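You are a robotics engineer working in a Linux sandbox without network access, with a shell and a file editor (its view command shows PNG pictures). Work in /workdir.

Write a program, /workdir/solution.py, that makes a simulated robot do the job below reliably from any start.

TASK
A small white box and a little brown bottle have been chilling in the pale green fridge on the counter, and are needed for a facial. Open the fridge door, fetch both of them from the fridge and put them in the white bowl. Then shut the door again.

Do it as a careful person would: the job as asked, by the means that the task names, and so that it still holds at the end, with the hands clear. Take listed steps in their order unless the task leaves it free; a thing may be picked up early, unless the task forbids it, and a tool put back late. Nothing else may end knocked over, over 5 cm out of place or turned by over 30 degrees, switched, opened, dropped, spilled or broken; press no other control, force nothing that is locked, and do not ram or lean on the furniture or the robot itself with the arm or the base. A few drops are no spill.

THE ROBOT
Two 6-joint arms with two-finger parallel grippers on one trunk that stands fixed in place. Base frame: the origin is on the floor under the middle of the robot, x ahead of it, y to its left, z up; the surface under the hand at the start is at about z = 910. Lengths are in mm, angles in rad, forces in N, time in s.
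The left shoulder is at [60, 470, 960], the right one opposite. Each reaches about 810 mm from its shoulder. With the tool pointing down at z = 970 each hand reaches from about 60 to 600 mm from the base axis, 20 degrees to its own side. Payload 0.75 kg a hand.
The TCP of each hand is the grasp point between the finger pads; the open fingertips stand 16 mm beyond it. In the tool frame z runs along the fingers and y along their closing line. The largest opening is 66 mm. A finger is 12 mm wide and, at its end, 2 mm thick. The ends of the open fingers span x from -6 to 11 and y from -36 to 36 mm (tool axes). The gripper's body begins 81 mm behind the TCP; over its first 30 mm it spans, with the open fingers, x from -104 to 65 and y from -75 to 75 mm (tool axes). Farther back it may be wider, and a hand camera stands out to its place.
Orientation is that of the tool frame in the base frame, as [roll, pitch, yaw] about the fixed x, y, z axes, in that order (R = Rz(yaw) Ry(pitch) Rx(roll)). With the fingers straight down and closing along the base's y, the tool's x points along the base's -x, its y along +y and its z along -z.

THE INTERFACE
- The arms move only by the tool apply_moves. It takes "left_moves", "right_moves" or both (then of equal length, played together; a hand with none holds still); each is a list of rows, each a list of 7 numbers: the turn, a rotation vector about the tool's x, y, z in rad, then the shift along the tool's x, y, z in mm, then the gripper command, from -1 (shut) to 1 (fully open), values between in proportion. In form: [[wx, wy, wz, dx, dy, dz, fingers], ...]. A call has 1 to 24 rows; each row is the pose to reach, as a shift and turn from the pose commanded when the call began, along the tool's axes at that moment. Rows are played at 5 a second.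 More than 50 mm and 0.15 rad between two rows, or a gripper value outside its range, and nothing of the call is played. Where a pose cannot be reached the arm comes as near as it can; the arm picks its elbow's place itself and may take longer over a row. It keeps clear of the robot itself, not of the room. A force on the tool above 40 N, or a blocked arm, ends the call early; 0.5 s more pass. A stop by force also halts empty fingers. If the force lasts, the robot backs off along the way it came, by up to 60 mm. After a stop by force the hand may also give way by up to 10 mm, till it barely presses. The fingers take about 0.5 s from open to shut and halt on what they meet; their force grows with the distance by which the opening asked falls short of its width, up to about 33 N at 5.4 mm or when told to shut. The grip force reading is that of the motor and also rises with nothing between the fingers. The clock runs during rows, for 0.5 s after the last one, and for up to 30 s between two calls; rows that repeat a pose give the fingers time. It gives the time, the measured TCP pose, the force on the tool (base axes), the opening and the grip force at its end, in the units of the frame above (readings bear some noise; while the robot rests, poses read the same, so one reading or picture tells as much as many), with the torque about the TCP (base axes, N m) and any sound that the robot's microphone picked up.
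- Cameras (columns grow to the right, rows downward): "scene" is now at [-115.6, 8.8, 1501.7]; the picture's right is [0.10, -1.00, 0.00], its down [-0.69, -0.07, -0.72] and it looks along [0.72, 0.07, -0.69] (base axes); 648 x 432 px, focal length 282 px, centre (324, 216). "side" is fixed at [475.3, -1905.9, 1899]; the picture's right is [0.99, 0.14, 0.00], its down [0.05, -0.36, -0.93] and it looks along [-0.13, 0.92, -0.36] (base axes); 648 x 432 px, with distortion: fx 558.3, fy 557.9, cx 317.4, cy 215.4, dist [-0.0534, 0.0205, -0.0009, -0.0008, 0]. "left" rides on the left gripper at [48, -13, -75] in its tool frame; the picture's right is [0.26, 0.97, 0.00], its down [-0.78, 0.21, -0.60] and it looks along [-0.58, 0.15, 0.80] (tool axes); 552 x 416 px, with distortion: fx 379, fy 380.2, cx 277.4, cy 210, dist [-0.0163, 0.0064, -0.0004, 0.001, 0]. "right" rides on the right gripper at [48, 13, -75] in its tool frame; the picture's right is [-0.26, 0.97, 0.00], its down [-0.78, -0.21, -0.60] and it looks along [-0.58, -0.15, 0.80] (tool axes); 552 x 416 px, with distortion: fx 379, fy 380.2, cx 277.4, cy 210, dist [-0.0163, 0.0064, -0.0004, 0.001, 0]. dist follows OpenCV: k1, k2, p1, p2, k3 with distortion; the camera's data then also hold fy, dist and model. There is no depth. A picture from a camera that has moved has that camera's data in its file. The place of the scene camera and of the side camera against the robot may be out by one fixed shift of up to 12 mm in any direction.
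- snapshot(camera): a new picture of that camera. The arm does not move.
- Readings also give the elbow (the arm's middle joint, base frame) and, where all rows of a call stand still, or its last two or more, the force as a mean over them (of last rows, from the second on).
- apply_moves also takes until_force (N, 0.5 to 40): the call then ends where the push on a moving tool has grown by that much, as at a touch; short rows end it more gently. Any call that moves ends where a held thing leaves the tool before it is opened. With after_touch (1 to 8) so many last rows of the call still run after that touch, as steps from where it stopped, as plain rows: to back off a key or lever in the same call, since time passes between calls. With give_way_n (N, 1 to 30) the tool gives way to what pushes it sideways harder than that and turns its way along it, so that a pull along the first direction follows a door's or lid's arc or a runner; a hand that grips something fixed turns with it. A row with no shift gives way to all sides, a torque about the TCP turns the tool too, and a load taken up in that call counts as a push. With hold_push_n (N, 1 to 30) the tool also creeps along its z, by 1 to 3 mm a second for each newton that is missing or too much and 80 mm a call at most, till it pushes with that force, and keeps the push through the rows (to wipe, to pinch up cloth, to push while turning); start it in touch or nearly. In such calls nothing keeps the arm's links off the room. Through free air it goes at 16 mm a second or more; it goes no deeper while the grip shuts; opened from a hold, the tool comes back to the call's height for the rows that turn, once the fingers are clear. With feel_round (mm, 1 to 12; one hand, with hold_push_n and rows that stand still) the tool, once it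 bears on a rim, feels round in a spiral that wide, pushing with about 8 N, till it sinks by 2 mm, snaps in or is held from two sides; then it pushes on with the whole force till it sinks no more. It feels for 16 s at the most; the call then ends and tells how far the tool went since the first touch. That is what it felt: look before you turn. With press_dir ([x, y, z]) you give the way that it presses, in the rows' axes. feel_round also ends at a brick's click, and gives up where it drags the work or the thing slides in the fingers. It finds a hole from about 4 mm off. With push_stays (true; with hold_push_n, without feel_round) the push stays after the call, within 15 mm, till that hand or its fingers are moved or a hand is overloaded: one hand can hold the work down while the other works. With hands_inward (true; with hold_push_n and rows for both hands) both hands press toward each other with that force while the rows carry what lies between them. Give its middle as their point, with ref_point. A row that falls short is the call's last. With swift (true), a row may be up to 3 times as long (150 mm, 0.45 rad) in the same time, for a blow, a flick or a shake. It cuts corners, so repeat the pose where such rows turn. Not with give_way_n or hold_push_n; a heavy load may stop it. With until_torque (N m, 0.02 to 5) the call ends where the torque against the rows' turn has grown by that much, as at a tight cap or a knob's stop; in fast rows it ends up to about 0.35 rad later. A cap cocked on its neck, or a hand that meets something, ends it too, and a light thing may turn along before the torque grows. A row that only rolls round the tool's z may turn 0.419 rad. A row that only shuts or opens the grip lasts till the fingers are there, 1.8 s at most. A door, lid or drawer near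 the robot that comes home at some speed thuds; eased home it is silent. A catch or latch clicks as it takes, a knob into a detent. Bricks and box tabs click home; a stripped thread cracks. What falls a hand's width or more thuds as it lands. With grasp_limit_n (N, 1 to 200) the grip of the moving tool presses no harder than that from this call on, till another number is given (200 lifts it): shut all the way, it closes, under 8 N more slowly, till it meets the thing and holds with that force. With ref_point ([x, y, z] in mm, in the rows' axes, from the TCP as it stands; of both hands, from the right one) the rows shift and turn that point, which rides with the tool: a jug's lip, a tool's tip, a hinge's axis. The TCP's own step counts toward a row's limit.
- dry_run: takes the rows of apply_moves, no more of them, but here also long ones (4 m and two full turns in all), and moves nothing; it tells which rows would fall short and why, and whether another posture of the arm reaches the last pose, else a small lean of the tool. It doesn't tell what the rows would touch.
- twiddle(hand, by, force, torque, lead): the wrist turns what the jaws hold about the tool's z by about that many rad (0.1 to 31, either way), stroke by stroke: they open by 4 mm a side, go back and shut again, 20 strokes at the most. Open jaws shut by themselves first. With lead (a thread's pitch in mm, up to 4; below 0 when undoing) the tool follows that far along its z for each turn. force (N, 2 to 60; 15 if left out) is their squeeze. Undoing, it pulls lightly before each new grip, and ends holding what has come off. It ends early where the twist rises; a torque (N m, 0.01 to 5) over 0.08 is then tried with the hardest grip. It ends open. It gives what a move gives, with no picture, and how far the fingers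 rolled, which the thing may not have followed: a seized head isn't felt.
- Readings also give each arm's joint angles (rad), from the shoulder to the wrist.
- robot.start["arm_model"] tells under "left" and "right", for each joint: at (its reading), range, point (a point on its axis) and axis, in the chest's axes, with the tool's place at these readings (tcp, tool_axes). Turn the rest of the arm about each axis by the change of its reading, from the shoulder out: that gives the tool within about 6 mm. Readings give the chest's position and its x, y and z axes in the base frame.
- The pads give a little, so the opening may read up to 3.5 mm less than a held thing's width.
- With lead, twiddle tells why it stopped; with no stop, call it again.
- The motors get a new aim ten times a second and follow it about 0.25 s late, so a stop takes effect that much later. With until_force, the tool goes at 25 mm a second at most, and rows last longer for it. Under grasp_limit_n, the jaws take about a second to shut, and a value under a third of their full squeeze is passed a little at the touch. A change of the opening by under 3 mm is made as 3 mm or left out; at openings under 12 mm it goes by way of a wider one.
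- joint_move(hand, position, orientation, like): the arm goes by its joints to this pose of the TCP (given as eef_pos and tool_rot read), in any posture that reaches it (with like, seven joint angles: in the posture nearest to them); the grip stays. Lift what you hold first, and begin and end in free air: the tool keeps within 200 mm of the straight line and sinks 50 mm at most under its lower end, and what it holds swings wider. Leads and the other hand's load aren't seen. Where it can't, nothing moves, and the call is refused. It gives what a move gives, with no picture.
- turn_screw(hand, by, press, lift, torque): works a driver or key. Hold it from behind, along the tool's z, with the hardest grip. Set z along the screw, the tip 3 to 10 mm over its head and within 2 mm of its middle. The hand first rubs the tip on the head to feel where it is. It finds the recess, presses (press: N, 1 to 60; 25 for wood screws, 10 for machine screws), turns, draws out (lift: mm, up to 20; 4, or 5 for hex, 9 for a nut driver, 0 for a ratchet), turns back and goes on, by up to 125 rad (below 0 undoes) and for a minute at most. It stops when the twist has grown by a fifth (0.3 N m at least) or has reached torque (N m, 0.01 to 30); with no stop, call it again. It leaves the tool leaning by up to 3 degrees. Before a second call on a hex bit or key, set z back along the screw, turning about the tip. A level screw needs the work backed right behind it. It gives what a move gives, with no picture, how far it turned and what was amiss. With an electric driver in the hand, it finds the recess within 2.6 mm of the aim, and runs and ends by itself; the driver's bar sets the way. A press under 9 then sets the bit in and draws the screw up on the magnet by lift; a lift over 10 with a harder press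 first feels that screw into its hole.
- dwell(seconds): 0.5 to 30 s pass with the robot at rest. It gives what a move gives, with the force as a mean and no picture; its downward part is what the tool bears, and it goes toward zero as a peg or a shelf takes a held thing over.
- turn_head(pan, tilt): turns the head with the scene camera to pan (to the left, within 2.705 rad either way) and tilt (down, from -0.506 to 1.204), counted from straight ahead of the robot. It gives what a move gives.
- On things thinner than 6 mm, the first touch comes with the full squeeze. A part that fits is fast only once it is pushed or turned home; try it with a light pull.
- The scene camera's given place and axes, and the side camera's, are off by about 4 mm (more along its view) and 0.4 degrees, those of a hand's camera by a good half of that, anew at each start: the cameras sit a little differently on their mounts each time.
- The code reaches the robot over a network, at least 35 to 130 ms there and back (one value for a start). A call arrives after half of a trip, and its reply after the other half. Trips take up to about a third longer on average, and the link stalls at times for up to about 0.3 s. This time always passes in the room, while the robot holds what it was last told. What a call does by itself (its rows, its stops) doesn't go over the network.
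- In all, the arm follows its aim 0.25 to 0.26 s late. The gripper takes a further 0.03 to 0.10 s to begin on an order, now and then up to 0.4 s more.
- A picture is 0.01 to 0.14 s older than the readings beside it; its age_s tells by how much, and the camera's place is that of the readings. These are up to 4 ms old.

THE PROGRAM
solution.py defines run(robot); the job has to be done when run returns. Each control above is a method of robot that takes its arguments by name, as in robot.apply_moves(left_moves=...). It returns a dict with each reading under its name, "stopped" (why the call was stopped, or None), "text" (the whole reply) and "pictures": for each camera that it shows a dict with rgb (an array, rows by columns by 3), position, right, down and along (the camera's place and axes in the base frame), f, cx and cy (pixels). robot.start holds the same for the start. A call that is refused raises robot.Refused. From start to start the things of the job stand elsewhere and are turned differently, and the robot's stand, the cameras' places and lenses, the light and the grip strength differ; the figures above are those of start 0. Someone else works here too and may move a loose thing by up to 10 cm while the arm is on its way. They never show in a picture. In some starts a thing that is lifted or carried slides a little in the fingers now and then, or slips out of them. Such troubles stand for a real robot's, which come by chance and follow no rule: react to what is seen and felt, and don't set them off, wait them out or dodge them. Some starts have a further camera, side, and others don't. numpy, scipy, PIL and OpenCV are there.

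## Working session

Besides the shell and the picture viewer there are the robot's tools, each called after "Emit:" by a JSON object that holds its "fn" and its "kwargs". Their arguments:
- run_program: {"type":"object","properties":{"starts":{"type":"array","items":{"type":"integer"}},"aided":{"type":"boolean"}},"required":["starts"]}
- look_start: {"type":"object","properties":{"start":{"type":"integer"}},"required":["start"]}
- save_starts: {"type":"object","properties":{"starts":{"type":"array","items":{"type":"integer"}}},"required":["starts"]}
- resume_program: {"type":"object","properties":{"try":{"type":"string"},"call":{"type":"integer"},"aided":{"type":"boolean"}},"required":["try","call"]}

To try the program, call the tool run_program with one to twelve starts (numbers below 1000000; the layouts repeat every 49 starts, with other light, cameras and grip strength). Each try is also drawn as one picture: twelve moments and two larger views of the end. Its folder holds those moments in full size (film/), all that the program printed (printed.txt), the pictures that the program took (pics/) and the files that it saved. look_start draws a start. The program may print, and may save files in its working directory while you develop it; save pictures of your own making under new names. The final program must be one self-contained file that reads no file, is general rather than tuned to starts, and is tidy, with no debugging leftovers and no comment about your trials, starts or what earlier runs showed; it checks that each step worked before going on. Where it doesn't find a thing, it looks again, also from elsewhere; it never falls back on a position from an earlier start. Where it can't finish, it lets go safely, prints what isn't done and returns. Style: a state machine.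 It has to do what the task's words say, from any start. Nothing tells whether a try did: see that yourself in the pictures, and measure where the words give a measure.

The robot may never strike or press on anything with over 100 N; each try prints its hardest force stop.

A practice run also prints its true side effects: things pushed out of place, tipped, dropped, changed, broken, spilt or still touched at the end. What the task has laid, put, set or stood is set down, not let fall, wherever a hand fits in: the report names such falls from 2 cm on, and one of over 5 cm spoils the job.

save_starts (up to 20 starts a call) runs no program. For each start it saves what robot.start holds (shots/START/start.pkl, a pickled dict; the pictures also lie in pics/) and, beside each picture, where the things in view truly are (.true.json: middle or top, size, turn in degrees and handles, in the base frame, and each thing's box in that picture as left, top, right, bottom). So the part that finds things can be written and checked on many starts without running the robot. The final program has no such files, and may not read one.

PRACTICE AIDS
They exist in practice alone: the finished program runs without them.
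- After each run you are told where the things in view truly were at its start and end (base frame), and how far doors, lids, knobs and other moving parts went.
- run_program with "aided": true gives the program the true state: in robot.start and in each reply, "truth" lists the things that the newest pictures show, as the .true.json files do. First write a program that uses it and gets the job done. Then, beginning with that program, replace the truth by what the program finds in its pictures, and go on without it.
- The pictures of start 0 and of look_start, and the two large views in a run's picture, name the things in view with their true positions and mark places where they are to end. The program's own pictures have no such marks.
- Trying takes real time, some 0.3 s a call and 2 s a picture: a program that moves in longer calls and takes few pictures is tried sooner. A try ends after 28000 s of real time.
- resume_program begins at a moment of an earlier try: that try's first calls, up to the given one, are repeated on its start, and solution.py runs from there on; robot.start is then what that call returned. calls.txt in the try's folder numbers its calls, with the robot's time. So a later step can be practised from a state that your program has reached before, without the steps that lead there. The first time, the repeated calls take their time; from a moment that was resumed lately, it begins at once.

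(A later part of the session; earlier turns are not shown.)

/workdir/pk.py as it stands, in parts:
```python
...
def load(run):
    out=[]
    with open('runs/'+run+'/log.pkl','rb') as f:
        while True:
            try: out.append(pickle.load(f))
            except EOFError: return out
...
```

Emit:
{"fn": "run_program", "kwargs": {"starts": [200,204,208,212,216,220,224,228,232,236,240,244]}}

```text
start 200: the program ran to its end; ended at 208 s after 169 calls; force stops 0; side effects: none; picture: runs/037_start200/film.png
truly, at the start (base frame, mm): skincare fridge door middle [513.0, 51.0, 1070.0], turned to 0.0 degrees (shut 0.0, open 115.0); manicure soak bowl middle [412.0, 376.0, 938.0], turned 51.0 degrees; jade roller middle [600.0, 333.0, 918.0], turned 180.0 degrees; cooling globe middle [450.0, 510.0, 972.0], turned 90.0 degrees; skincare fridge middle [670.0, 50.0, 1065.0], turned -90.0 degrees; jade roller stone middle [600.0, 395.0, 921.0], turned to 1.6 degrees (shut 0.0, open 360.0)
truly, at the end (base frame, mm): skincare fridge door middle [512.0, 51.0, 1070.0], turned to 0.0 degrees (shut 0.0, open 115.0); lavender oil bottle middle [432.0, 379.0, 960.0], turned 115.0 degrees; manicure soak bowl middle [412.0, 376.0, 938.0], turned 51.0 degrees; eye gel box middle [396.0, 372.0, 966.0], turned 102.0 degrees; cooling globe middle [450.0, 510.0, 972.0], turned 90.0 degrees; coconut oil bottle middle [480.0, 610.0, 979.0], turned -90.0 degrees; cooling globe middle [570.0, 510.0, 972.0], turned 90.0 degrees; almond oil bottle middle [480.0, 710.0, 979.0], turned -90.0 degrees; jade roller stone middle [600.0, 395.0, 921.0], turned to 1.6 degrees (shut 0.0, open 360.0)
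truly, parts that move: skincare fridge door turns from 0 (shut) to 115 (open) degrees: 0 at the start, 0 to 93.7 on the way, 0 at the end; jade roller stone turns from 0 (shut) to 360 (open) degrees: 1.6 at the start, 1.6 to 1.6 on the way, 1.6 at the end; massage oil warmer power switch turns from -10 (shut) to 10 (open) degrees: -10 at the start, -10 to -10 on the way, -10 at the end
Both are in the bowl and the door is shut.

start 204: the program ran to its end; ended at 211 s after 175 calls; force stops 0; side effects: none; picture: runs/037_start204/film.png
truly, at the start (base frame, mm): skincare fridge door middle [563.0, 51.0, 1070.0], turned to 0.0 degrees (shut 0.0, open 115.0); manicure soak bowl middle [520.0, 339.0, 938.0], turned 76.0 degrees
truly, at the end (base frame, mm): skincare fridge door middle [560.0, 52.0, 1070.0], turned to 0.0 degrees (shut 0.0, open 115.0); lavender oil bottle middle [535.0, 345.0, 960.0], turned 115.0 degrees; manicure soak bowl middle [520.0, 339.0, 938.0], turned 76.0 degrees; eye gel box middle [497.0, 333.0, 966.0], turned 99.0 degrees; cooling globe middle [500.0, 510.0, 972.0], turned 90.0 degrees; coconut oil bottle middle [530.0, 610.0, 979.0], turned -90.0 degrees; almond oil bottle middle [530.0, 710.0, 979.0], turned -90.0 degrees; cooling globe middle [620.0, 510.0, 972.0], turned 90.0 degrees
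truly, parts that move: skincare fridge door turns from 0 (shut) to 115 (open) degrees: 0 at the start, 0 to 96 on the way, 0 at the end; jade roller stone turns from 0 (shut) to 360 (open) degrees: 1.6 at the start, 1.6 to 1.6 on the way, 1.6 at the end; massage oil warmer power switch turns from -10 (shut) to 10 (open) degrees: -10 at the start, -10 to -10 on the way, -10 at the end; skincare fridge power switch turns from -10 (shut) to 10 (open) degrees: -10 at the start, -10 to -10 on the way, -10 at the end
Both are in the bowl and the door is shut.

start 208: the program ran to its end; ended at 173 s after 141 calls; force stops 0; side effects: none; picture: runs/037_start208/film.png
truly, at the start (base frame, mm): skincare fridge door middle [463.0, -49.0, 1070.0], turned to 0.0 degrees (shut 0.0, open 115.0); manicure soak bowl middle [350.0, 212.0, 938.0], turned -34.0 degrees; skincare fridge power switch middle [530.0, -189.0, 960.0], turned to -10.0 degrees (shut -10.0, open 10.0); skincare fridge middle [620.0, -50.0, 1065.0], turned -90.0 degrees; cooling globe middle [400.0, 410.0, 972.0], turned 90.0 degrees; jade roller middle [550.0, 233.0, 918.0], turned 180.0 degrees; jade roller stone middle [550.0, 295.0, 921.0], turned to 1.6 degrees (shut 0.0, open 360.0); cooling globe middle [520.0, 410.0, 972.0], turned 90.0 degrees
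truly, at the end (base frame, mm): skincare fridge door middle [462.0, -49.0, 1070.0], turned to 0.0 degrees (shut 0.0, open 115.0); lavender oil bottle middle [372.0, 208.0, 960.0], turned 89.0 degrees; manicure soak bowl middle [350.0, 212.0, 938.0], turned -34.0 degrees; eye gel box middle [341.0, 217.0, 966.0], turned 84.0 degrees; coconut oil bottle middle [430.0, 510.0, 979.0], turned -90.0 degrees; cooling globe middle [400.0, 410.0, 972.0], turned 90.0 degrees; almond oil bottle middle [430.0, 610.0, 979.0], turned -90.0 degrees; cooling globe middle [520.0, 410.0, 972.0], turned 90.0 degrees; teal wax pot middle [400.0, 730.0, 954.0], turned 90.0 degrees; jade roller stone middle [550.0, 295.0, 921.0], turned to 1.6 degrees (shut 0.0, open 360.0); skincare fridge power switch middle [529.0, -189.0, 960.0], turned to -10.0 degrees (shut -10.0, open 10.0)
truly, parts that move: skincare fridge door turns from 0 (shut) to 115 (open) degrees: 0 at the start, 0 to 96.3 on the way, 0 at the end; skincare fridge power switch turns from -10 (shut) to 10 (open) degrees: -10 at the start, -10 to -10 on the way, -10 at the end; jade roller stone turns from 0 (shut) to 360 (open) degrees: 1.6 at the start, 1.6 to 1.6 on the way, 1.6 at the end; massage oil warmer power switch turns from -10 (shut) to 10 (open) degrees: -10 at the start, -10 to -10 on the way, -10 at the end
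Both are in the bowl and the door is shut.

start 212: the program ran to its end; ended at 207 s after 171 calls; force stops 0; side effects: none; picture: runs/037_start212/film.png
truly, at the start (base frame, mm): skincare fridge door middle [513.0, 1.0, 1070.0], turned to 0.0 degrees (shut 0.0, open 115.0); manicure soak bowl middle [454.0, 329.0, 938.0], turned -149.0 degrees; cooling globe middle [450.0, 460.0, 972.0], turned 90.0 degrees; jade roller middle [600.0, 283.0, 918.0], turned 180.0 degrees; jade roller stone middle [600.0, 345.0, 921.0], turned to 1.6 degrees (shut 0.0, open 360.0); skincare fridge middle [670.0, 0.0, 1065.0], turned -90.0 degrees
truly, at the end (base frame, mm): skincare fridge door middle [512.0, 1.0, 1070.0], turned to 0.0 degrees (shut 0.0, open 115.0); lavender oil bottle middle [471.0, 331.0, 960.0], turned 108.0 degrees; manicure soak bowl middle [454.0, 329.0, 938.0], turned -150.0 degrees; eye gel box middle [440.0, 330.0, 966.0], turned 99.0 degrees; cooling globe middle [450.0, 460.0, 972.0], turned 90.0 degrees; coconut oil bottle middle [480.0, 560.0, 979.0], turned -90.0 degrees; almond oil bottle middle [480.0, 660.0, 979.0], turned -90.0 degrees; cooling globe middle [570.0, 460.0, 972.0], turned 90.0 degrees; jade roller stone middle [600.0, 345.0, 921.0], turned to 1.6 degrees (shut 0.0, open 360.0)
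truly, parts that move: skincare fridge door turns from 0 (shut) to 115 (open) degrees: 0 at the start, 0 to 93.2 on the way, 0 at the end; jade roller stone turns from 0 (shut) to 360 (open) degrees: 1.6 at the start, 1.6 to 1.6 on the way, 1.6 at the end; massage oil warmer power switch turns from -10 (shut) to 10 (open) degrees: -10 at the start, -10 to -10 on the way, -10 at the end; skincare fridge power switch turns from -10 (shut) to 10 (open) degrees: -10 at the start, -10 to -10 on the way, -10 at the end
Both are in the bowl and the door is shut.

start 216: the program ran to its end; ended at 61 s after 58 calls; force stops 0; side effects: none; picture: runs/037_start216/film.png
truly, at the start (base frame, mm): skincare fridge door middle [513.0, 1.0, 1070.0], turned to 0.0 degrees (shut 0.0, open 115.0); manicure soak bowl middle [365.0, 318.0, 938.0], turned -35.0 degrees; jade roller middle [600.0, 283.0, 918.0], turned 180.0 degrees; cooling globe middle [450.0, 460.0, 972.0], turned 90.0 degrees
truly, at the end (base frame, mm): skincare fridge door middle [513.0, 1.0, 1070.0], turned to 0.0 degrees (shut 0.0, open 115.0); manicure soak bowl middle [365.0, 318.0, 938.0], turned -35.0 degrees; cooling globe middle [450.0, 460.0, 972.0], turned 90.0 degrees; coconut oil bottle middle [480.0, 560.0, 979.0], turned -90.0 degrees; almond oil bottle middle [480.0, 660.0, 979.0], turned -90.0 degrees; cooling globe middle [570.0, 460.0, 972.0], turned 90.0 degrees; jade roller stone middle [600.0, 345.0, 921.0], turned to 1.6 degrees (shut 0.0, open 360.0)
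truly, parts that move: skincare fridge door turns from 0 (shut) to 115 (open) degrees: 0 at the start, 0 to 0 on the way, 0 at the end; jade roller stone turns from 0 (shut) to 360 (open) degrees: 1.6 at the start, 1.6 to 1.6 on the way, 1.6 at the end
open_door: I can't see the handle
open_door: I can't see the handle
open_door: I can't see the handle
open_door: I can't see the handle
Not done: the bottle is not in the bowl; the box is not in the bowl

start 220: the program ran to its end; ended at 165 s after 142 calls; force stops 0; side effects: none; picture: runs/037_start220/film.png
truly, at the start (base frame, mm): skincare fridge door middle [463.0, -49.0, 1070.0], turned to 0.0 degrees (shut 0.0, open 115.0); manicure soak bowl middle [318.0, 172.0, 938.0], turned -64.0 degrees; coconut oil bottle middle [430.0, 510.0, 979.0], turned -90.0 degrees; cooling globe middle [400.0, 410.0, 972.0], turned 90.0 degrees; almond oil bottle middle [430.0, 610.0, 979.0], turned -90.0 degrees; cooling globe middle [520.0, 410.0, 972.0], turned 90.0 degrees; teal wax pot middle [400.0, 730.0, 954.0], turned 90.0 degrees; skincare fridge middle [620.0, -50.0, 1065.0], turned -90.0 degrees; jade roller stone middle [550.0, 295.0, 921.0], turned to 1.6 degrees (shut 0.0, open 360.0); massage oil warmer power switch middle [626.0, 555.0, 945.0], turned to -10.0 degrees (shut -10.0, open 10.0); jade roller middle [550.0, 233.0, 918.0], turned -180.0 degrees; massage oil warmer middle [680.0, 550.0, 965.0], turned -90.0 degrees
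truly, at the end (base frame, mm): skincare fridge door middle [462.0, -49.0, 1070.0], turned to 0.0 degrees (shut 0.0, open 115.0); lavender oil bottle middle [344.0, 165.0, 960.0], turned 82.0 degrees; manicure soak bowl middle [318.0, 172.0, 938.0], turned -64.0 degrees; eye gel box middle [305.0, 174.0, 966.0], turned 70.0 degrees; coconut oil bottle middle [430.0, 510.0, 979.0], turned -90.0 degrees; cooling globe middle [400.0, 410.0, 972.0], turned 90.0 degrees; almond oil bottle middle [430.0, 610.0, 979.0], turned -90.0 degrees; cooling globe middle [520.0, 410.0, 972.0], turned 90.0 degrees; teal wax pot middle [400.0, 730.0, 954.0], turned 90.0 degrees; jade roller stone middle [550.0, 295.0, 921.0], turned to 1.6 degrees (shut 0.0, open 360.0)
truly, parts that move: skincare fridge door turns from 0 (shut) to 115 (open) degrees: 0 at the start, 0 to 96.8 on the way, 0 at the end; jade roller stone turns from 0 (shut) to 360 (open) degrees: 1.6 at the start, 1.6 to 1.6 on the way, 1.6 at the end; massage oil warmer power switch turns from -10 (shut) to 10 (open) degrees: -10 at the start, -10 to -10 on the way, -10 at the end
Both are in the bowl and the door is shut.

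start 224: the program ran to its end; ended at 165 s after 150 calls; force stops 0; side effects: none; picture: runs/037_start224/film.png
truly, at the start (base frame, mm): skincare fridge door middle [463.0, -49.0, 1070.0], turned to 0.0 degrees (shut 0.0, open 115.0); manicure soak bowl middle [296.0, 196.0, 938.0], turned 24.0 degrees; coconut oil bottle middle [430.0, 510.0, 979.0], turned -90.0 degrees; cooling globe middle [400.0, 410.0, 972.0], turned 90.0 degrees; almond oil bottle middle [430.0, 610.0, 979.0], turned -90.0 degrees; cooling globe middle [520.0, 410.0, 972.0], turned 90.0 degrees; skincare fridge power switch middle [530.0, -189.0, 960.0], turned to -10.0 degrees (shut -10.0, open 10.0); teal wax pot middle [400.0, 730.0, 954.0], turned 90.0 degrees; jade roller stone middle [550.0, 295.0, 921.0], turned to 1.6 degrees (shut 0.0, open 360.0); skincare fridge middle [620.0, -50.0, 1065.0], turned -90.0 degrees; massage oil warmer power switch middle [626.0, 555.0, 945.0], turned to -10.0 degrees (shut -10.0, open 10.0); jade roller middle [550.0, 233.0, 918.0], turned 180.0 degrees; massage oil warmer middle [680.0, 550.0, 965.0], turned -90.0 degrees
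truly, at the end (base frame, mm): skincare fridge door middle [462.0, -51.0, 1070.0], turned to 0.0 degrees (shut 0.0, open 115.0); lavender oil bottle middle [310.0, 192.0, 960.0], turned 80.0 degrees; manicure soak bowl middle [296.0, 196.0, 938.0], turned 24.0 degrees; eye gel box middle [275.0, 207.0, 966.0], turned 68.0 degrees; coconut oil bottle middle [430.0, 510.0, 979.0], turned -90.0 degrees; cooling globe middle [400.0, 410.0, 972.0], turned 90.0 degrees; almond oil bottle middle [430.0, 610.0, 979.0], turned -90.0 degrees; cooling globe middle [520.0, 410.0, 972.0], turned 90.0 degrees; teal wax pot middle [400.0, 730.0, 954.0], turned 90.0 degrees; jade roller stone middle [550.0, 295.0, 921.0], turned to 1.6 degrees (shut 0.0, open 360.0); skincare fridge power switch middle [531.0, -190.0, 960.0], turned to -10.0 degrees (shut -10.0, open 10.0)
truly, parts that move: skincare fridge door turns from 0 (shut) to 115 (open) degrees: 0 at the start, 0 to 100 on the way, 0 at the end; skincare fridge power switch turns from -10 (shut) to 10 (open) degrees: -10 at the start, -10 to -10 on the way, -10 at the end; jade roller stone turns from 0 (shut) to 360 (open) degrees: 1.6 at the start, 1.6 to 1.6 on the way, 1.6 at the end; massage oil warmer power switch turns from -10 (shut) to 10 (open) degrees: -10 at the start, -10 to -10 on the way, -10 at the end
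Both are in the bowl and the door is shut.

start 228: the program ran to its end; ended at 174 s after 146 calls; force stops 0; side effects: none; picture: runs/037_start228/film.png
truly, at the start (base frame, mm): skincare fridge door middle [463.0, -49.0, 1070.0], turned to 0.0 degrees (shut 0.0, open 115.0); manicure soak bowl middle [382.0, 193.0, 938.0], turned -5.0 degrees; coconut oil bottle middle [430.0, 510.0, 979.0], turned -90.0 degrees; cooling globe middle [400.0, 410.0, 972.0], turned 90.0 degrees; almond oil bottle middle [430.0, 610.0, 979.0], turned -90.0 degrees; cooling globe middle [520.0, 410.0, 972.0], turned 90.0 degrees; teal wax pot middle [400.0, 730.0, 954.0], turned 90.0 degrees; skincare fridge middle [620.0, -50.0, 1065.0], turned -90.0 degrees; jade roller stone middle [550.0, 295.0, 921.0], turned to 1.6 degrees (shut 0.0, open 360.0); massage oil warmer power switch middle [626.0, 555.0, 945.0], turned to -10.0 degrees (shut -10.0, open 10.0); jade roller middle [550.0, 233.0, 918.0], turned -180.0 degrees; massage oil warmer middle [680.0, 550.0, 965.0], turned -90.0 degrees
truly, at the end (base frame, mm): skincare fridge door middle [462.0, -50.0, 1070.0], turned to 0.0 degrees (shut 0.0, open 115.0); lavender oil bottle middle [399.0, 182.0, 960.0], turned 82.0 degrees; manicure soak bowl middle [382.0, 193.0, 938.0], turned -5.0 degrees; eye gel box middle [365.0, 194.0, 966.0], turned 82.0 degrees; coconut oil bottle middle [430.0, 510.0, 979.0], turned -90.0 degrees; cooling globe middle [400.0, 410.0, 972.0], turned 90.0 degrees; almond oil bottle middle [430.0, 610.0, 979.0], turned -90.0 degrees; cooling globe middle [520.0, 410.0, 972.0], turned 90.0 degrees; teal wax pot middle [400.0, 730.0, 954.0], turned 90.0 degrees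; jade roller stone middle [550.0, 295.0, 921.0], turned to 1.6 degrees (shut 0.0, open 360.0); skincare fridge power switch middle [530.0, -189.0, 960.0], turned to -10.0 degrees (shut -10.0, open 10.0)
truly, parts that move: skincare fridge door turns from 0 (shut) to 115 (open) degrees: 0 at the start, 0 to 96.6 on the way, 0 at the end; jade roller stone turns from 0 (shut) to 360 (open) degrees: 1.6 at the start, 1.6 to 1.6 on the way, 1.6 at the end; massage oil warmer power switch turns from -10 (shut) to 10 (open) degrees: -10 at the start, -10 to -10 on the way, -10 at the end; skincare fridge power switch turns from -10 (shut) to 10 (open) degrees: -10 at the start, -10 to -10 on the way, -10 at the end
Both are in the bowl and the door is shut.

start 232: the program ran to its end; ended at 201 s after 175 calls; force stops 0; side effects: none; picture: runs/037_start232/film.png
truly, at the start (base frame, mm): skincare fridge door middle [563.0, 51.0, 1070.0], turned to 0.0 degrees (shut 0.0, open 115.0); manicure soak bowl middle [464.0, 318.0, 938.0], turned 69.0 degrees
truly, at the end (base frame, mm): skincare fridge door middle [562.0, 51.0, 1070.0], turned to 0.0 degrees (shut 0.0, open 115.0); lavender oil bottle middle [482.0, 322.0, 960.0], turned 110.0 degrees; manicure soak bowl middle [464.0, 318.0, 938.0], turned 69.0 degrees; eye gel box middle [447.0, 314.0, 966.0], turned 98.0 degrees; cooling globe middle [500.0, 510.0, 972.0], turned 90.0 degrees; coconut oil bottle middle [530.0, 610.0, 979.0], turned -90.0 degrees; almond oil bottle middle [530.0, 710.0, 979.0], turned -90.0 degrees; cooling globe middle [620.0, 510.0, 972.0], turned 90.0 degrees
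truly, parts that move: skincare fridge door turns from 0 (shut) to 115 (open) degrees: 0 at the start, 0 to 93.2 on the way, 0 at the end; jade roller stone turns from 0 (shut) to 360 (open) degrees: 1.6 at the start, 1.6 to 1.6 on the way, 1.6 at the end; skincare fridge power switch turns from -10 (shut) to 10 (open) degrees: -10 at the start, -10 to -10 on the way, -10 at the end; massage oil warmer power switch turns from -10 (shut) to 10 (open) degrees: -10 at the start, -10 to -10 on the way, -10 at the end
shut_door: the right arm was stopped: stopped in row 7 (right hand): the held thing left the tool; the commanded pose is now the measured one
Both are in the bowl and the door is shut.

start 236: the program ran to its end; ended at 223 s after 183 calls; force stops 0; side effects: none; picture: runs/037_start236/film.png
truly, at the start (base frame, mm): skincare fridge door middle [563.0, 51.0, 1070.0], turned to 0.0 degrees (shut 0.0, open 115.0); manicure soak bowl middle [482.0, 227.0, 938.0], turned 106.0 degrees; cooling globe middle [500.0, 510.0, 972.0], turned 90.0 degrees
truly, at the end (base frame, mm): skincare fridge door middle [562.0, 51.0, 1070.0], turned to 0.0 degrees (shut 0.0, open 115.0); lavender oil bottle middle [493.0, 250.0, 960.0], turned 103.0 degrees; manicure soak bowl middle [474.0, 254.0, 938.0], turned 106.0 degrees; eye gel box middle [457.0, 248.0, 966.0], turned 89.0 degrees; cooling globe middle [500.0, 510.0, 972.0], turned 90.0 degrees; coconut oil bottle middle [530.0, 610.0, 979.0], turned -90.0 degrees; almond oil bottle middle [530.0, 710.0, 979.0], turned -90.0 degrees; cooling globe middle [620.0, 510.0, 972.0], turned 90.0 degrees
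truly, parts that move: skincare fridge door turns from 0 (shut) to 115 (open) degrees: 0 at the start, 0 to 94.8 on the way, 0 at the end; jade roller stone turns from 0 (shut) to 360 (open) degrees: 1.6 at the start, 1.6 to 1.6 on the way, 1.6 at the end
Both are in the bowl and the door is shut.

start 240: the program ran to its end; ended at 195 s after 156 calls; force stops 3, the hardest at 40 N; side effects: none; picture: runs/037_start240/film.png
truly, at the start (base frame, mm): skincare fridge door middle [513.0, -99.0, 1070.0], turned to 0.0 degrees (shut 0.0, open 115.0); manicure soak bowl middle [376.0, 141.0, 938.0], turned -4.0 degrees; coconut oil bottle middle [480.0, 460.0, 979.0], turned -90.0 degrees; almond oil bottle middle [480.0, 560.0, 979.0], turned -90.0 degrees; cooling globe middle [450.0, 360.0, 972.0], turned 90.0 degrees; teal wax pot middle [450.0, 680.0, 954.0], turned 90.0 degrees; cooling globe middle [570.0, 360.0, 972.0], turned 90.0 degrees; skincare fridge power switch middle [580.0, -239.0, 960.0], turned to -10.0 degrees (shut -10.0, open 10.0); skincare fridge middle [670.0, -100.0, 1065.0], turned -90.0 degrees; massage oil warmer power switch middle [676.0, 505.0, 945.0], turned to -10.0 degrees (shut -10.0, open 10.0); jade roller stone middle [600.0, 245.0, 921.0], turned to 1.6 degrees (shut 0.0, open 360.0)
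truly, at the end (base frame, mm): skincare fridge door middle [512.0, -97.0, 1070.0], turned to 0.0 degrees (shut 0.0, open 115.0); lavender oil bottle middle [394.0, 133.0, 960.0], turned 90.0 degrees; manicure soak bowl middle [376.0, 141.0, 938.0], turned -4.0 degrees; eye gel box middle [360.0, 147.0, 966.0], turned 99.0 degrees; coconut oil bottle middle [480.0, 460.0, 979.0], turned -90.0 degrees; cooling globe middle [450.0, 360.0, 972.0], turned 90.0 degrees; almond oil bottle middle [480.0, 560.0, 979.0], turned -90.0 degrees; teal wax pot middle [450.0, 680.0, 954.0], turned 90.0 degrees; cooling globe middle [570.0, 360.0, 972.0], turned 90.0 degrees; skincare fridge power switch middle [579.0, -237.0, 960.0], turned to -10.0 degrees (shut -10.0, open 10.0)
truly, parts that move: skincare fridge door turns from 0 (shut) to 115 (open) degrees: 0 at the start, 0 to 97.5 on the way, 0 at the end; skincare fridge power switch turns from -10 (shut) to 10 (open) degrees: -10 at the start, -10 to -10 on the way, -10 at the end; massage oil warmer power switch turns from -10 (shut) to 10 (open) degrees: -10 at the start, -10 to -10 on the way, -10 at the end; jade roller stone turns from 0 (shut) to 360 (open) degrees: 1.6 at the start, 1.6 to 1.6 on the way, 1.6 at the end
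Both are in the bowl and the door is shut.

start 244: the program ran to its end; ended at 240 s after 218 calls; force stops 0; side effects: lavender oil was dropped, not set down; lavender oil bottle was let fall 11 cm into its place; picture: runs/037_start244/film.png
truly, at the start (base frame, mm): skincare fridge door middle [563.0, 51.0, 1070.0], turned to 0.0 degrees (shut 0.0, open 115.0); manicure soak bowl middle [463.0, 212.0, 938.0], turned -107.0 degrees; cooling globe middle [500.0, 510.0, 972.0], turned 90.0 degrees
truly, at the end (base frame, mm): skincare fridge door middle [416.0, -83.0, 1070.0], turned to 95.9 degrees (shut 0.0, open 115.0); lavender oil bottle middle [536.0, 54.0, 924.0], turned -16.0 degrees; manicure soak bowl middle [451.0, 246.0, 938.0], turned -105.0 degrees; eye gel box middle [466.0, 242.0, 966.0], turned 86.0 degrees; cooling globe middle [500.0, 510.0, 972.0], turned 90.0 degrees; coconut oil bottle middle [530.0, 610.0, 979.0], turned -90.0 degrees; almond oil bottle middle [530.0, 710.0, 979.0], turned -90.0 degrees; cooling globe middle [620.0, 510.0, 972.0], turned 90.0 degrees
truly, parts that move: skincare fridge door turns from 0 (shut) to 115 (open) degrees: 0 at the start, 0 to 95.9 on the way, 95.9 at the end; jade roller stone turns from 0 (shut) to 360 (open) degrees: 1.6 at the start, 1.6 to 1.6 on the way, 1.6 at the end; skincare fridge power switch turns from -10 (shut) to 10 (open) degrees: -10 at the start, -10 to -10 on the way, -10 at the end
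lift: the bottle slipped out of the fingers
pick: the hand has no room to take the bottle
search: I can't find the bottle
pick: the hand has no room to take the bottle
pick: the hand has no room to take the bottle
search: I can't find the bottle
pick: the hand has no room to take the bottle
Not done: the bottle is not in the bowl; the door may not be shut
```

```bash
cd /workdir && ls runs/037_start216 runs/037_start216/pics | head -60; cat runs/037_start244/calls.txt | sed -n 60,110p | cut -c1-200
```

```text
runs/037_start216:
calls.txt
film
film.png
pics
printed.txt
solution.py

runs/037_start216/pics:
000_left.json
000_left.png
000_right.json
000_right.png
000_scene.json
000_scene.png
004_scene.json
004_scene.png
007_scene.json
007_scene.png
008_left.json
008_left.png
014_left.json
014_left.png
016_left.json
016_left.png
018_left.json
018_left.png
020_left.json
020_left.png
024_scene.json
024_scene.png
027_left.json
027_left.png
030_left.json
030_left.png
032_left.json
032_left.png
034_left.json
034_left.png
038_scene.json
038_scene.png
041_left.json
041_left.png
044_left.json
044_left.png
046_left.json
046_left.png
048_left.json
048_left.png
052_scene.json
052_scene.png
055_left.json
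055_left.png
058_left.json
058_left.png
060_left.json
060_left.png
062_left.json
062_left.png
066_scene.json
60 65.6 s snapshot
61 66.5 s apply_moves
62 69.3 s apply_moves
63 69.4 s snapshot
64 72.4 s apply_moves
65 73.4 s apply_moves
66 73.5 s snapshot
67 74.8 s apply_moves
68 74.9 s snapshot
69 76.2 s apply_moves
70 77.5 s apply_moves
71 79.1 s apply_moves
72 81.3 s apply_moves
73 83.5 s apply_moves
74 85.7 s apply_moves
75 86.9 s apply_moves
76 87.9 s apply_moves
77 90.3 s joint_move
78 90.4 s snapshot
79 93.9 s apply_moves
80 94.9 s apply_moves
81 95.0 s snapshot
82 96.9 s apply_moves
83 97.9 s apply_moves
84 98.0 s snapshot
85 99.4 s apply_moves
86 99.5 s snapshot
87 100.9 s apply_moves
88 103.7 s apply_moves
89 104.9 s apply_moves
90 106.0 s apply_moves
91 107.0 s apply_moves
92 109.1 s apply_moves
93 110.5 s apply_moves
94 112.1 s apply_moves
95 113.5 s apply_moves
96 114.7 s apply_moves
97 114.8 s snapshot
98 116.7 s apply_moves
99 116.8 s snapshot
100 117.0 s snapshot
101 118.7 s apply_moves
102 119.7 s apply_moves
103 119.8 s snapshot
104 121.0 s apply_moves
105 122.3 s apply_moves
106 123.2 s apply_moves
107 123.3 s snapshot
108 125.2 s apply_moves
109 125.3 s snapshot
110 125.5 s snapshot
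```

View /workdir/runs/037_start244/film.png

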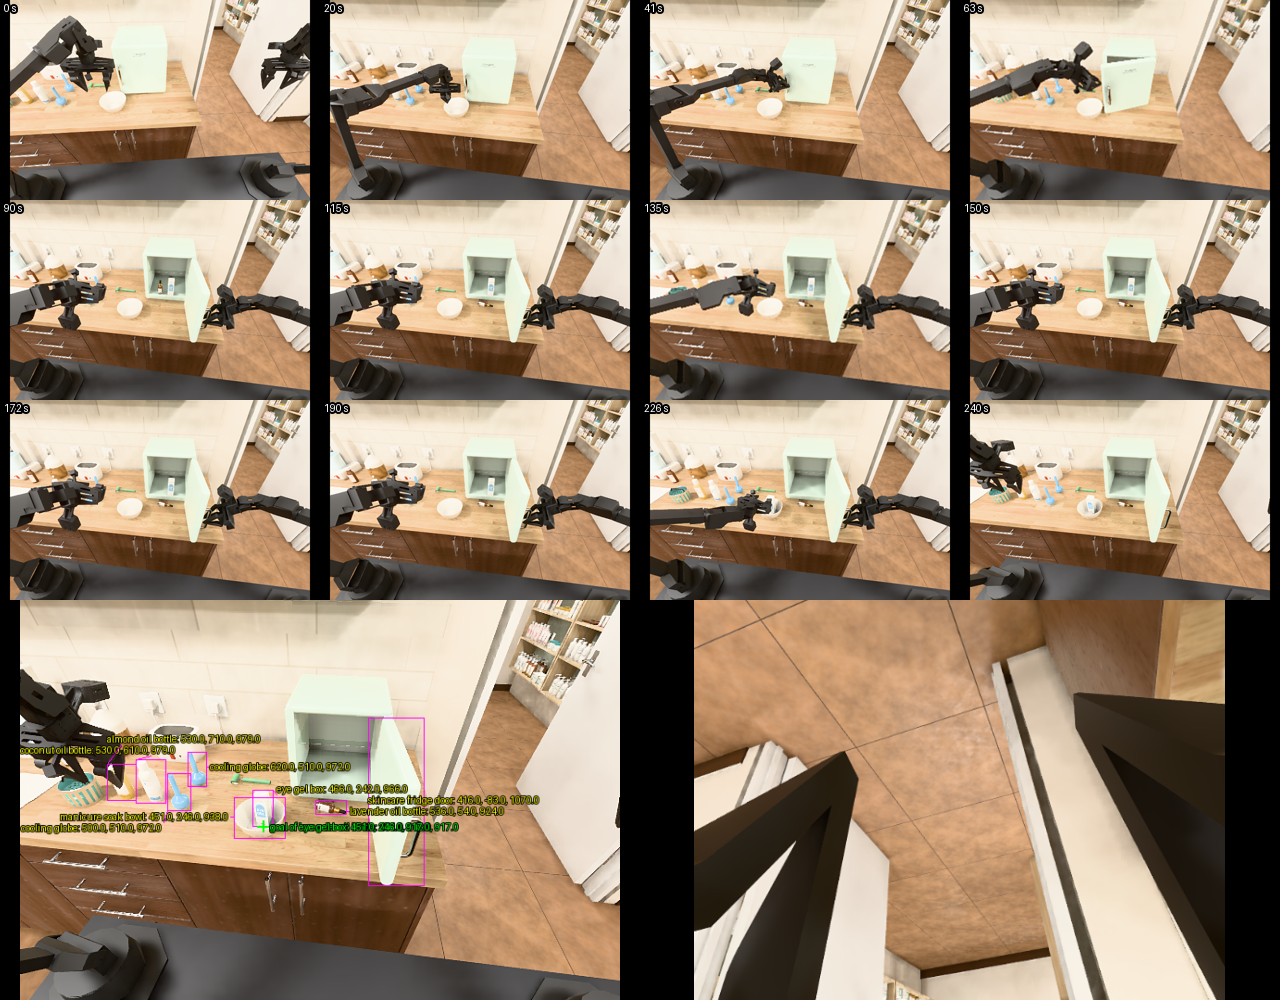

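```bash
cd /workdir && python3 - <<'E'
import cv2,numpy as np
ims=[cv2.resize(cv2.imread('runs/037_start216/pics/%s.png'%n),(552,416)) for n in ('007_scene','008_left','014_left','016_left','018_left','020_left')]
cv2.imwrite('m.png',np.vstack([np.hstack(ims[:3]),np.hstack(ims[3:])]))
E
cat runs/037_start216/pics/014_left.json
```

```text
{"position": [276.4, 357.1, 1085.1], "right": [0.735, 0.6462, -0.2053], "down": [0.1629, 0.1256, 0.9787], "along": [0.6581, -0.7528, -0.0129], "f": 379.0, "cx": 277.4, "cy": 210.0, "fy": 380.2, "dist": [-0.0163, 0.0064, -0.0004, 0.001, 0], "model": "radial", "age_s": 0.038}
```

View /workdir/m.png

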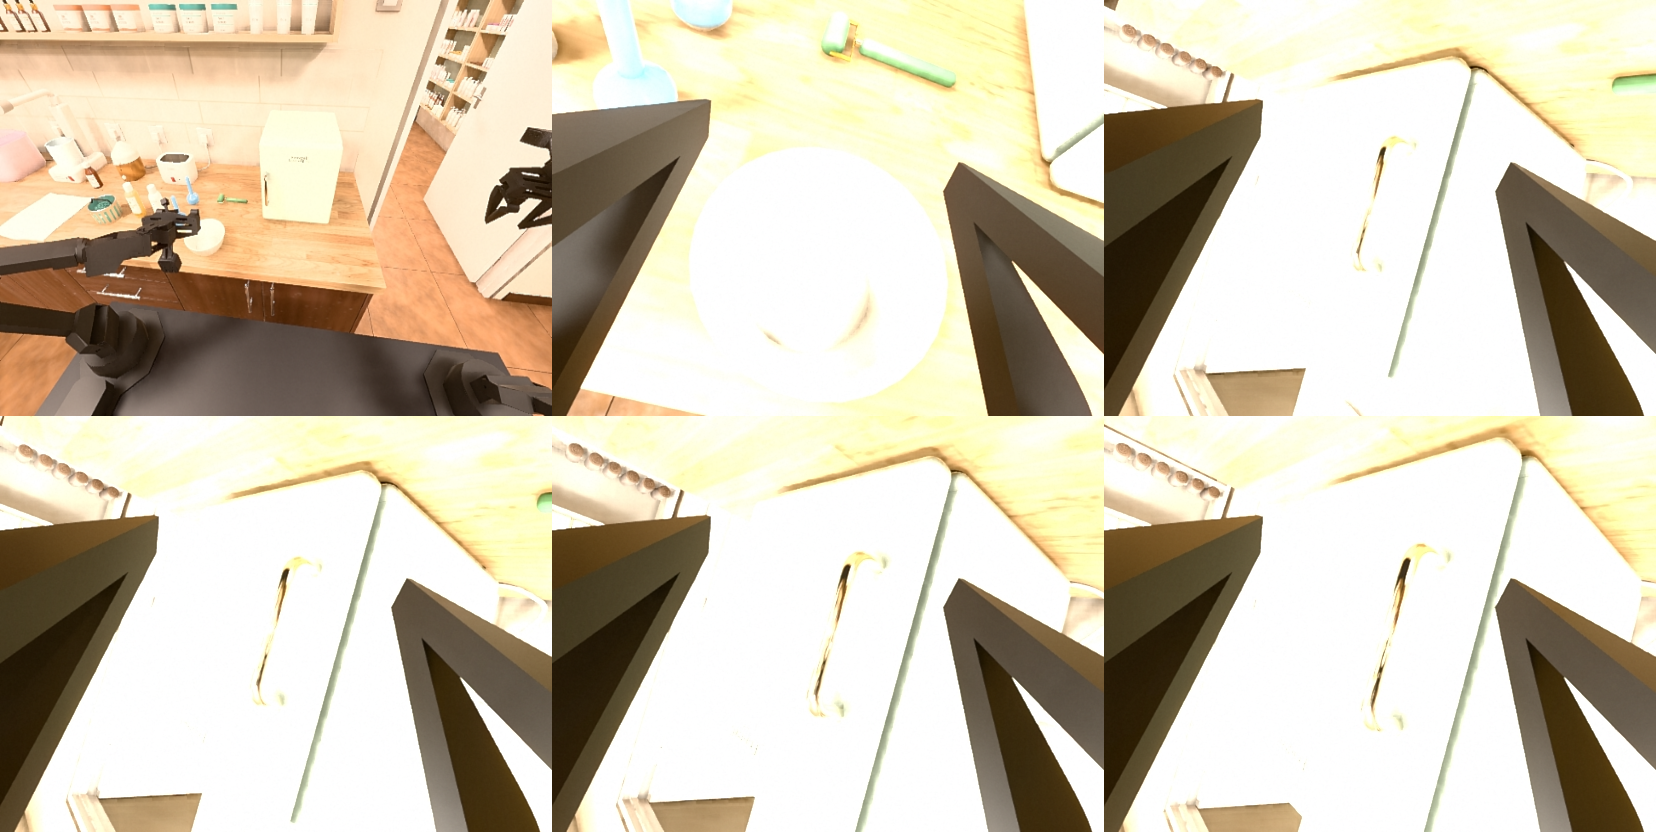

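Emit:
{"fn": "save_starts", "kwargs": {"starts": [216,300,301,302,303,304,305,306,307,308,309,310,311,312,313,314,315,316,317,318]}}

```text
shots/216: start.pkl, pics/000_scene.true.json, pics/000_right.true.json, pics/000_left.true.json
shots/300: start.pkl, pics/000_scene.true.json, pics/000_right.true.json, pics/000_left.true.json
shots/301: start.pkl, pics/000_scene.true.json, pics/000_right.true.json, pics/000_left.true.json
shots/302: start.pkl, pics/000_scene.true.json, pics/000_right.true.json, pics/000_left.true.json
shots/303: start.pkl, pics/000_scene.true.json, pics/000_right.true.json, pics/000_left.true.json, pics/000_side.true.json
shots/304: start.pkl, pics/000_scene.true.json, pics/000_right.true.json, pics/000_left.true.json
shots/305: start.pkl, pics/000_scene.true.json, pics/000_right.true.json, pics/000_left.true.json
shots/306: start.pkl, pics/000_scene.true.json, pics/000_right.true.json, pics/000_left.true.json, pics/000_side.true.json
shots/307: start.pkl, pics/000_scene.true.json, pics/000_right.true.json, pics/000_left.true.json
shots/308: start.pkl, pics/000_scene.true.json, pics/000_right.true.json, pics/000_left.true.json
shots/309: start.pkl, pics/000_scene.true.json, pics/000_right.true.json, pics/000_left.true.json, pics/000_side.true.json
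shots/310: start.pkl, pics/000_scene.true.json, pics/000_right.true.json, pics/000_left.true.json, pics/000_side.true.json
shots/311: start.pkl, pics/000_scene.true.json, pics/000_right.true.json, pics/000_left.true.json
shots/312: start.pkl, pics/000_scene.true.json, pics/000_right.true.json, pics/000_left.true.json
shots/313: start.pkl, pics/000_scene.true.json, pics/000_right.true.json, pics/000_left.true.json, pics/000_side.true.json
shots/314: start.pkl, pics/000_scene.true.json, pics/000_right.true.json, pics/000_left.true.json
shots/315: start.pkl, pics/000_scene.true.json, pics/000_right.true.json, pics/000_left.true.json
shots/316: start.pkl, pics/000_scene.true.json, pics/000_right.true.json, pics/000_left.true.json
shots/317: start.pkl, pics/000_scene.true.json, pics/000_right.true.json, pics/000_left.true.json
shots/318: start.pkl, pics/000_scene.true.json, pics/000_right.true.json, pics/000_left.true.json
```

Emit:
{"fn": "save_starts", "kwargs": {"starts": [319,320,321,322,323,324,325,326,327,328,329,330,331,332,333,334,335,336,337,338]}}

```text
shots/319: start.pkl, pics/000_scene.true.json, pics/000_right.true.json, pics/000_left.true.json
shots/320: start.pkl, pics/000_scene.true.json, pics/000_right.true.json, pics/000_left.true.json
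shots/321: start.pkl, pics/000_scene.true.json, pics/000_right.true.json, pics/000_left.true.json
shots/322: start.pkl, pics/000_scene.true.json, pics/000_right.true.json, pics/000_left.true.json
shots/323: start.pkl, pics/000_scene.true.json, pics/000_right.true.json, pics/000_left.true.json, pics/000_side.true.json
shots/324: start.pkl, pics/000_scene.true.json, pics/000_right.true.json, pics/000_left.true.json
shots/325: start.pkl, pics/000_scene.true.json, pics/000_right.true.json, pics/000_left.true.json, pics/000_side.true.json
shots/326: start.pkl, pics/000_scene.true.json, pics/000_right.true.json, pics/000_left.true.json
shots/327: start.pkl, pics/000_scene.true.json, pics/000_right.true.json, pics/000_left.true.json, pics/000_side.true.json
shots/328: start.pkl, pics/000_scene.true.json, pics/000_right.true.json, pics/000_left.true.json
shots/329: start.pkl, pics/000_scene.true.json, pics/000_right.true.json, pics/000_left.true.json
shots/330: start.pkl, pics/000_scene.true.json, pics/000_right.true.json, pics/000_left.true.json
shots/331: start.pkl, pics/000_scene.true.json, pics/000_right.true.json, pics/000_left.true.json
shots/332: start.pkl, pics/000_scene.true.json, pics/000_right.true.json, pics/000_left.true.json
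shots/333: start.pkl, pics/000_scene.true.json, pics/000_right.true.json, pics/000_left.true.json
shots/334: start.pkl, pics/000_scene.true.json, pics/000_right.true.json, pics/000_left.true.json, pics/000_side.true.json
shots/335: start.pkl, pics/000_scene.true.json, pics/000_right.true.json, pics/000_left.true.json, pics/000_side.true.json
shots/336: start.pkl, pics/000_scene.true.json, pics/000_right.true.json, pics/000_left.true.json
shots/337: start.pkl, pics/000_scene.true.json, pics/000_right.true.json, pics/000_left.true.json
shots/338: start.pkl, pics/000_scene.true.json, pics/000_right.true.json, pics/000_left.true.json
```

Emit:
{"fn": "save_starts", "kwargs": {"starts": [339,340,341,342,343,344,345,346,347,348,349,350,351,352,353,354,355,356,357,358]}}

```text
shots/339: start.pkl, pics/000_scene.true.json, pics/000_right.true.json, pics/000_left.true.json
shots/340: start.pkl, pics/000_scene.true.json, pics/000_right.true.json, pics/000_left.true.json, pics/000_side.true.json
shots/341: start.pkl, pics/000_scene.true.json, pics/000_right.true.json, pics/000_left.true.json, pics/000_side.true.json
shots/342: start.pkl, pics/000_scene.true.json, pics/000_right.true.json, pics/000_left.true.json
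shots/343: start.pkl, pics/000_scene.true.json, pics/000_right.true.json, pics/000_left.true.json
shots/344: start.pkl, pics/000_scene.true.json, pics/000_right.true.json, pics/000_left.true.json
shots/345: start.pkl, pics/000_scene.true.json, pics/000_right.true.json, pics/000_left.true.json
shots/346: start.pkl, pics/000_scene.true.json, pics/000_right.true.json, pics/000_left.true.json
shots/347: start.pkl, pics/000_scene.true.json, pics/000_right.true.json, pics/000_left.true.json, pics/000_side.true.json
shots/348: start.pkl, pics/000_scene.true.json, pics/000_right.true.json, pics/000_left.true.json
shots/349: start.pkl, pics/000_scene.true.json, pics/000_right.true.json, pics/000_left.true.json, pics/000_side.true.json
shots/350: start.pkl, pics/000_scene.true.json, pics/000_right.true.json, pics/000_left.true.json, pics/000_side.true.json
shots/351: start.pkl, pics/000_scene.true.json, pics/000_right.true.json, pics/000_left.true.json, pics/000_side.true.json
shots/352: start.pkl, pics/000_scene.true.json, pics/000_right.true.json, pics/000_left.true.json, pics/000_side.true.json
shots/353: start.pkl, pics/000_scene.true.json, pics/000_right.true.json, pics/000_left.true.json
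shots/354: start.pkl, pics/000_scene.true.json, pics/000_right.true.json, pics/000_left.true.json
shots/355: start.pkl, pics/000_scene.true.json, pics/000_right.true.json, pics/000_left.true.json
shots/356: start.pkl, pics/000_scene.true.json, pics/000_right.true.json, pics/000_left.true.json
shots/357: start.pkl, pics/000_scene.true.json, pics/000_right.true.json, pics/000_left.true.json, pics/000_side.true.json
shots/358: start.pkl, pics/000_scene.true.json, pics/000_right.true.json, pics/000_left.true.json, pics/000_side.true.json
```

Emit:
{"fn": "save_starts", "kwargs": {"starts": [359,360,361,362,363,364,365,366,367,368,369,370,371,372,373,374,375,376,377,378]}}

```text
shots/359: start.pkl, pics/000_scene.true.json, pics/000_right.true.json, pics/000_left.true.json
shots/360: start.pkl, pics/000_scene.true.json, pics/000_right.true.json, pics/000_left.true.json
shots/361: start.pkl, pics/000_scene.true.json, pics/000_right.true.json, pics/000_left.true.json, pics/000_side.true.json
shots/362: start.pkl, pics/000_scene.true.json, pics/000_right.true.json, pics/000_left.true.json, pics/000_side.true.json
shots/363: start.pkl, pics/000_scene.true.json, pics/000_right.true.json, pics/000_left.true.json, pics/000_side.true.json
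shots/364: start.pkl, pics/000_scene.true.json, pics/000_right.true.json, pics/000_left.true.json, pics/000_side.true.json
shots/365: start.pkl, pics/000_scene.true.json, pics/000_right.true.json, pics/000_left.true.json
shots/366: start.pkl, pics/000_scene.true.json, pics/000_right.true.json, pics/000_left.true.json
shots/367: start.pkl, pics/000_scene.true.json, pics/000_right.true.json, pics/000_left.true.json, pics/000_side.true.json
shots/368: start.pkl, pics/000_scene.true.json, pics/000_right.true.json, pics/000_left.true.json, pics/000_side.true.json
shots/369: start.pkl, pics/000_scene.true.json, pics/000_right.true.json, pics/000_left.true.json
shots/370: start.pkl, pics/000_scene.true.json, pics/000_right.true.json, pics/000_left.true.json, pics/000_side.true.json
shots/371: start.pkl, pics/000_scene.true.json, pics/000_right.true.json, pics/000_left.true.json
shots/372: start.pkl, pics/000_scene.true.json, pics/000_right.true.json, pics/000_left.true.json, pics/000_side.true.json
shots/373: start.pkl, pics/000_scene.true.json, pics/000_right.true.json, pics/000_left.true.json, pics/000_side.true.json
shots/374: start.pkl, pics/000_scene.true.json, pics/000_right.true.json, pics/000_left.true.json, pics/000_side.true.json
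shots/375: start.pkl, pics/000_scene.true.json, pics/000_right.true.json, pics/000_left.true.json
shots/376: start.pkl, pics/000_scene.true.json, pics/000_right.true.json, pics/000_left.true.json, pics/000_side.true.json
shots/377: start.pkl, pics/000_scene.true.json, pics/000_right.true.json, pics/000_left.true.json
shots/378: start.pkl, pics/000_scene.true.json, pics/000_right.true.json, pics/000_left.true.json
```

Emit:
{"fn": "save_starts", "kwargs": {"starts": [379,380,381,382,383,384,385,386,387,388,389,390,391,392,393,394,395,396,397,398]}}

```text
shots/379: start.pkl, pics/000_scene.true.json, pics/000_right.true.json, pics/000_left.true.json, pics/000_side.true.json
shots/380: start.pkl, pics/000_scene.true.json, pics/000_right.true.json, pics/000_left.true.json, pics/000_side.true.json
shots/381: start.pkl, pics/000_scene.true.json, pics/000_right.true.json, pics/000_left.true.json, pics/000_side.true.json
shots/382: start.pkl, pics/000_scene.true.json, pics/000_right.true.json, pics/000_left.true.json, pics/000_side.true.json
shots/383: start.pkl, pics/000_scene.true.json, pics/000_right.true.json, pics/000_left.true.json, pics/000_side.true.json
shots/384: start.pkl, pics/000_scene.true.json, pics/000_right.true.json, pics/000_left.true.json
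shots/385: start.pkl, pics/000_scene.true.json, pics/000_right.true.json, pics/000_left.true.json
shots/386: start.pkl, pics/000_scene.true.json, pics/000_right.true.json, pics/000_left.true.json, pics/000_side.true.json
shots/387: start.pkl, pics/000_scene.true.json, pics/000_right.true.json, pics/000_left.true.json, pics/000_side.true.json
shots/388: start.pkl, pics/000_scene.true.json, pics/000_right.true.json, pics/000_left.true.json, pics/000_side.true.json
shots/389: start.pkl, pics/000_scene.true.json, pics/000_right.true.json, pics/000_left.true.json
shots/390: start.pkl, pics/000_scene.true.json, pics/000_right.true.json, pics/000_left.true.json
shots/391: start.pkl, pics/000_scene.true.json, pics/000_right.true.json, pics/000_left.true.json, pics/000_side.true.json
shots/392: start.pkl, pics/000_scene.true.json, pics/000_right.true.json, pics/000_left.true.json, pics/000_side.true.json
shots/393: start.pkl, pics/000_scene.true.json, pics/000_right.true.json, pics/000_left.true.json, pics/000_side.true.json
shots/394: start.pkl, pics/000_scene.true.json, pics/000_right.true.json, pics/000_left.true.json, pics/000_side.true.json
shots/395: start.pkl, pics/000_scene.true.json, pics/000_right.true.json, pics/000_left.true.json
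shots/396: start.pkl, pics/000_scene.true.json, pics/000_right.true.json, pics/000_left.true.json
shots/397: start.pkl, pics/000_scene.true.json, pics/000_right.true.json, pics/000_left.true.json, pics/000_side.true.json
shots/398: start.pkl, pics/000_scene.true.json, pics/000_right.true.json, pics/000_left.true.json
```

```bash
cd /workdir && cat > t48.py <<'E'
import pickle,os,numpy as np,cv2
rows=[]
for s in sorted(os.listdir('shots'),key=int):
    d=pickle.load(open('shots/%s/start.pkl'%s,'rb'))
    r=[int(s)]
    for c in ('scene','left','right'):
        im=np.asarray(d['pictures'][c]['rgb']).astype(float)
        g=im.mean(2);m=g>np.percentile(g,50)
        mean=im[m].mean(0)
        r+=[(im.min(2)>=250).mean(),np.percentile(g,75),np.log(mean[2]/mean[0])]
    rows.append(r)
R=np.array(rows);np.set_printoptions(precision=2,suppress=True,linewidth=200)
for k,c in enumerate(('scene','left','right')):
    print(c)
    for j,nm in enumerate(('sat','p75','cool')):
        col=R[:,1+3*k+j];o=np.argsort(col)
        print(' ',nm,'pct',np.percentile(col,(5,25,50,75,95)),'hi',[(int(R[i,0]),round(float(col[i]),2)) for i in o[::-1][:9]],'' if nm=='sat' else 'lo %s'%[(int(R[i,0]),round(float(col[i]),2)) for i in o[:6]])
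print(R[R[:,0]==216])
E
python3 t48.py
```

```text
scene
  sat pct [0.   0.   0.   0.   0.06] hi [(46, 0.37), (352, 0.23), (27, 0.23), (330, 0.17), (3, 0.16), (12, 0.12), (42, 0.11), (397, 0.06), (372, 0.05)] 
  p75 pct [201.13 214.   222.   229.33 245.53] hi [(46, 254.0), (352, 251.67), (27, 250.0), (330, 249.67), (3, 248.67), (42, 247.0), (360, 246.0), (309, 245.67), (12, 245.33)] lo [(36, 185.0), (342, 192.0), (390, 194.67), (39, 195.33), (398, 196.0), (353, 200.0)]
  cool pct [-0.31 -0.26 -0.22 -0.19 -0.11] hi [(31, 0.03), (46, -0.02), (340, -0.06), (397, -0.08), (385, -0.1), (3, -0.1), (30, -0.1), (352, -0.1), (364, -0.11)] lo [(351, -0.46), (383, -0.35), (342, -0.35), (349, -0.34), (47, -0.33), (388, -0.32)]
left
  sat pct [0.   0.   0.   0.   0.04] hi [(216, 0.27), (395, 0.13), (325, 0.11), (374, 0.1), (15, 0.06), (309, 0.05), (375, 0.05), (17, 0.05), (319, 0.04)] 
  p75 pct [176.   192.   206.33 215.67 230.07] hi [(216, 253.33), (395, 243.67), (17, 237.67), (319, 233.0), (359, 232.67), (374, 231.67), (325, 230.67), (375, 230.33), (397, 229.67)] lo [(318, 164.33), (300, 167.0), (389, 170.0), (382, 172.33), (341, 173.0), (391, 173.0)]
  cool pct [-0.4  -0.35 -0.31 -0.26 -0.2 ] hi [(394, 0.1), (216, -0.04), (395, -0.13), (325, -0.19), (30, -0.19), (374, -0.19), (397, -0.19), (17, -0.19), (375, -0.21)] lo [(357, -0.44), (38, -0.43), (363, -0.42), (348, -0.42), (5, -0.42), (328, -0.41)]
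right
  sat pct [0.   0.   0.   0.   0.01] hi [(352, 0.16), (1, 0.09), (325, 0.07), (323, 0.02), (327, 0.02), (340, 0.02), (27, 0.02), (15, 0.01), (390, 0.01)] 
  p75 pct [175.93 192.67 204.67 214.67 228.  ] hi [(378, 234.67), (345, 234.33), (315, 232.67), (343, 232.33), (352, 229.33), (318, 229.33), (13, 228.67), (386, 228.0), (353, 228.0)] lo [(305, 167.67), (313, 167.67), (18, 170.0), (47, 171.33), (39, 171.67), (342, 172.0)]
  cool pct [-0.46 -0.38 -0.32 -0.26 -0.22] hi [(15, -0.17), (345, -0.18), (337, -0.18), (373, -0.2), (309, -0.2), (371, -0.2), (12, -0.21), (352, -0.22), (306, -0.22)] lo [(342, -0.5), (361, -0.5), (20, -0.48), (47, -0.48), (18, -0.47), (39, -0.47)]
[[216.     0.   231.33  -0.26   0.27 253.33  -0.04   0.   192.67  -0.33]]
```

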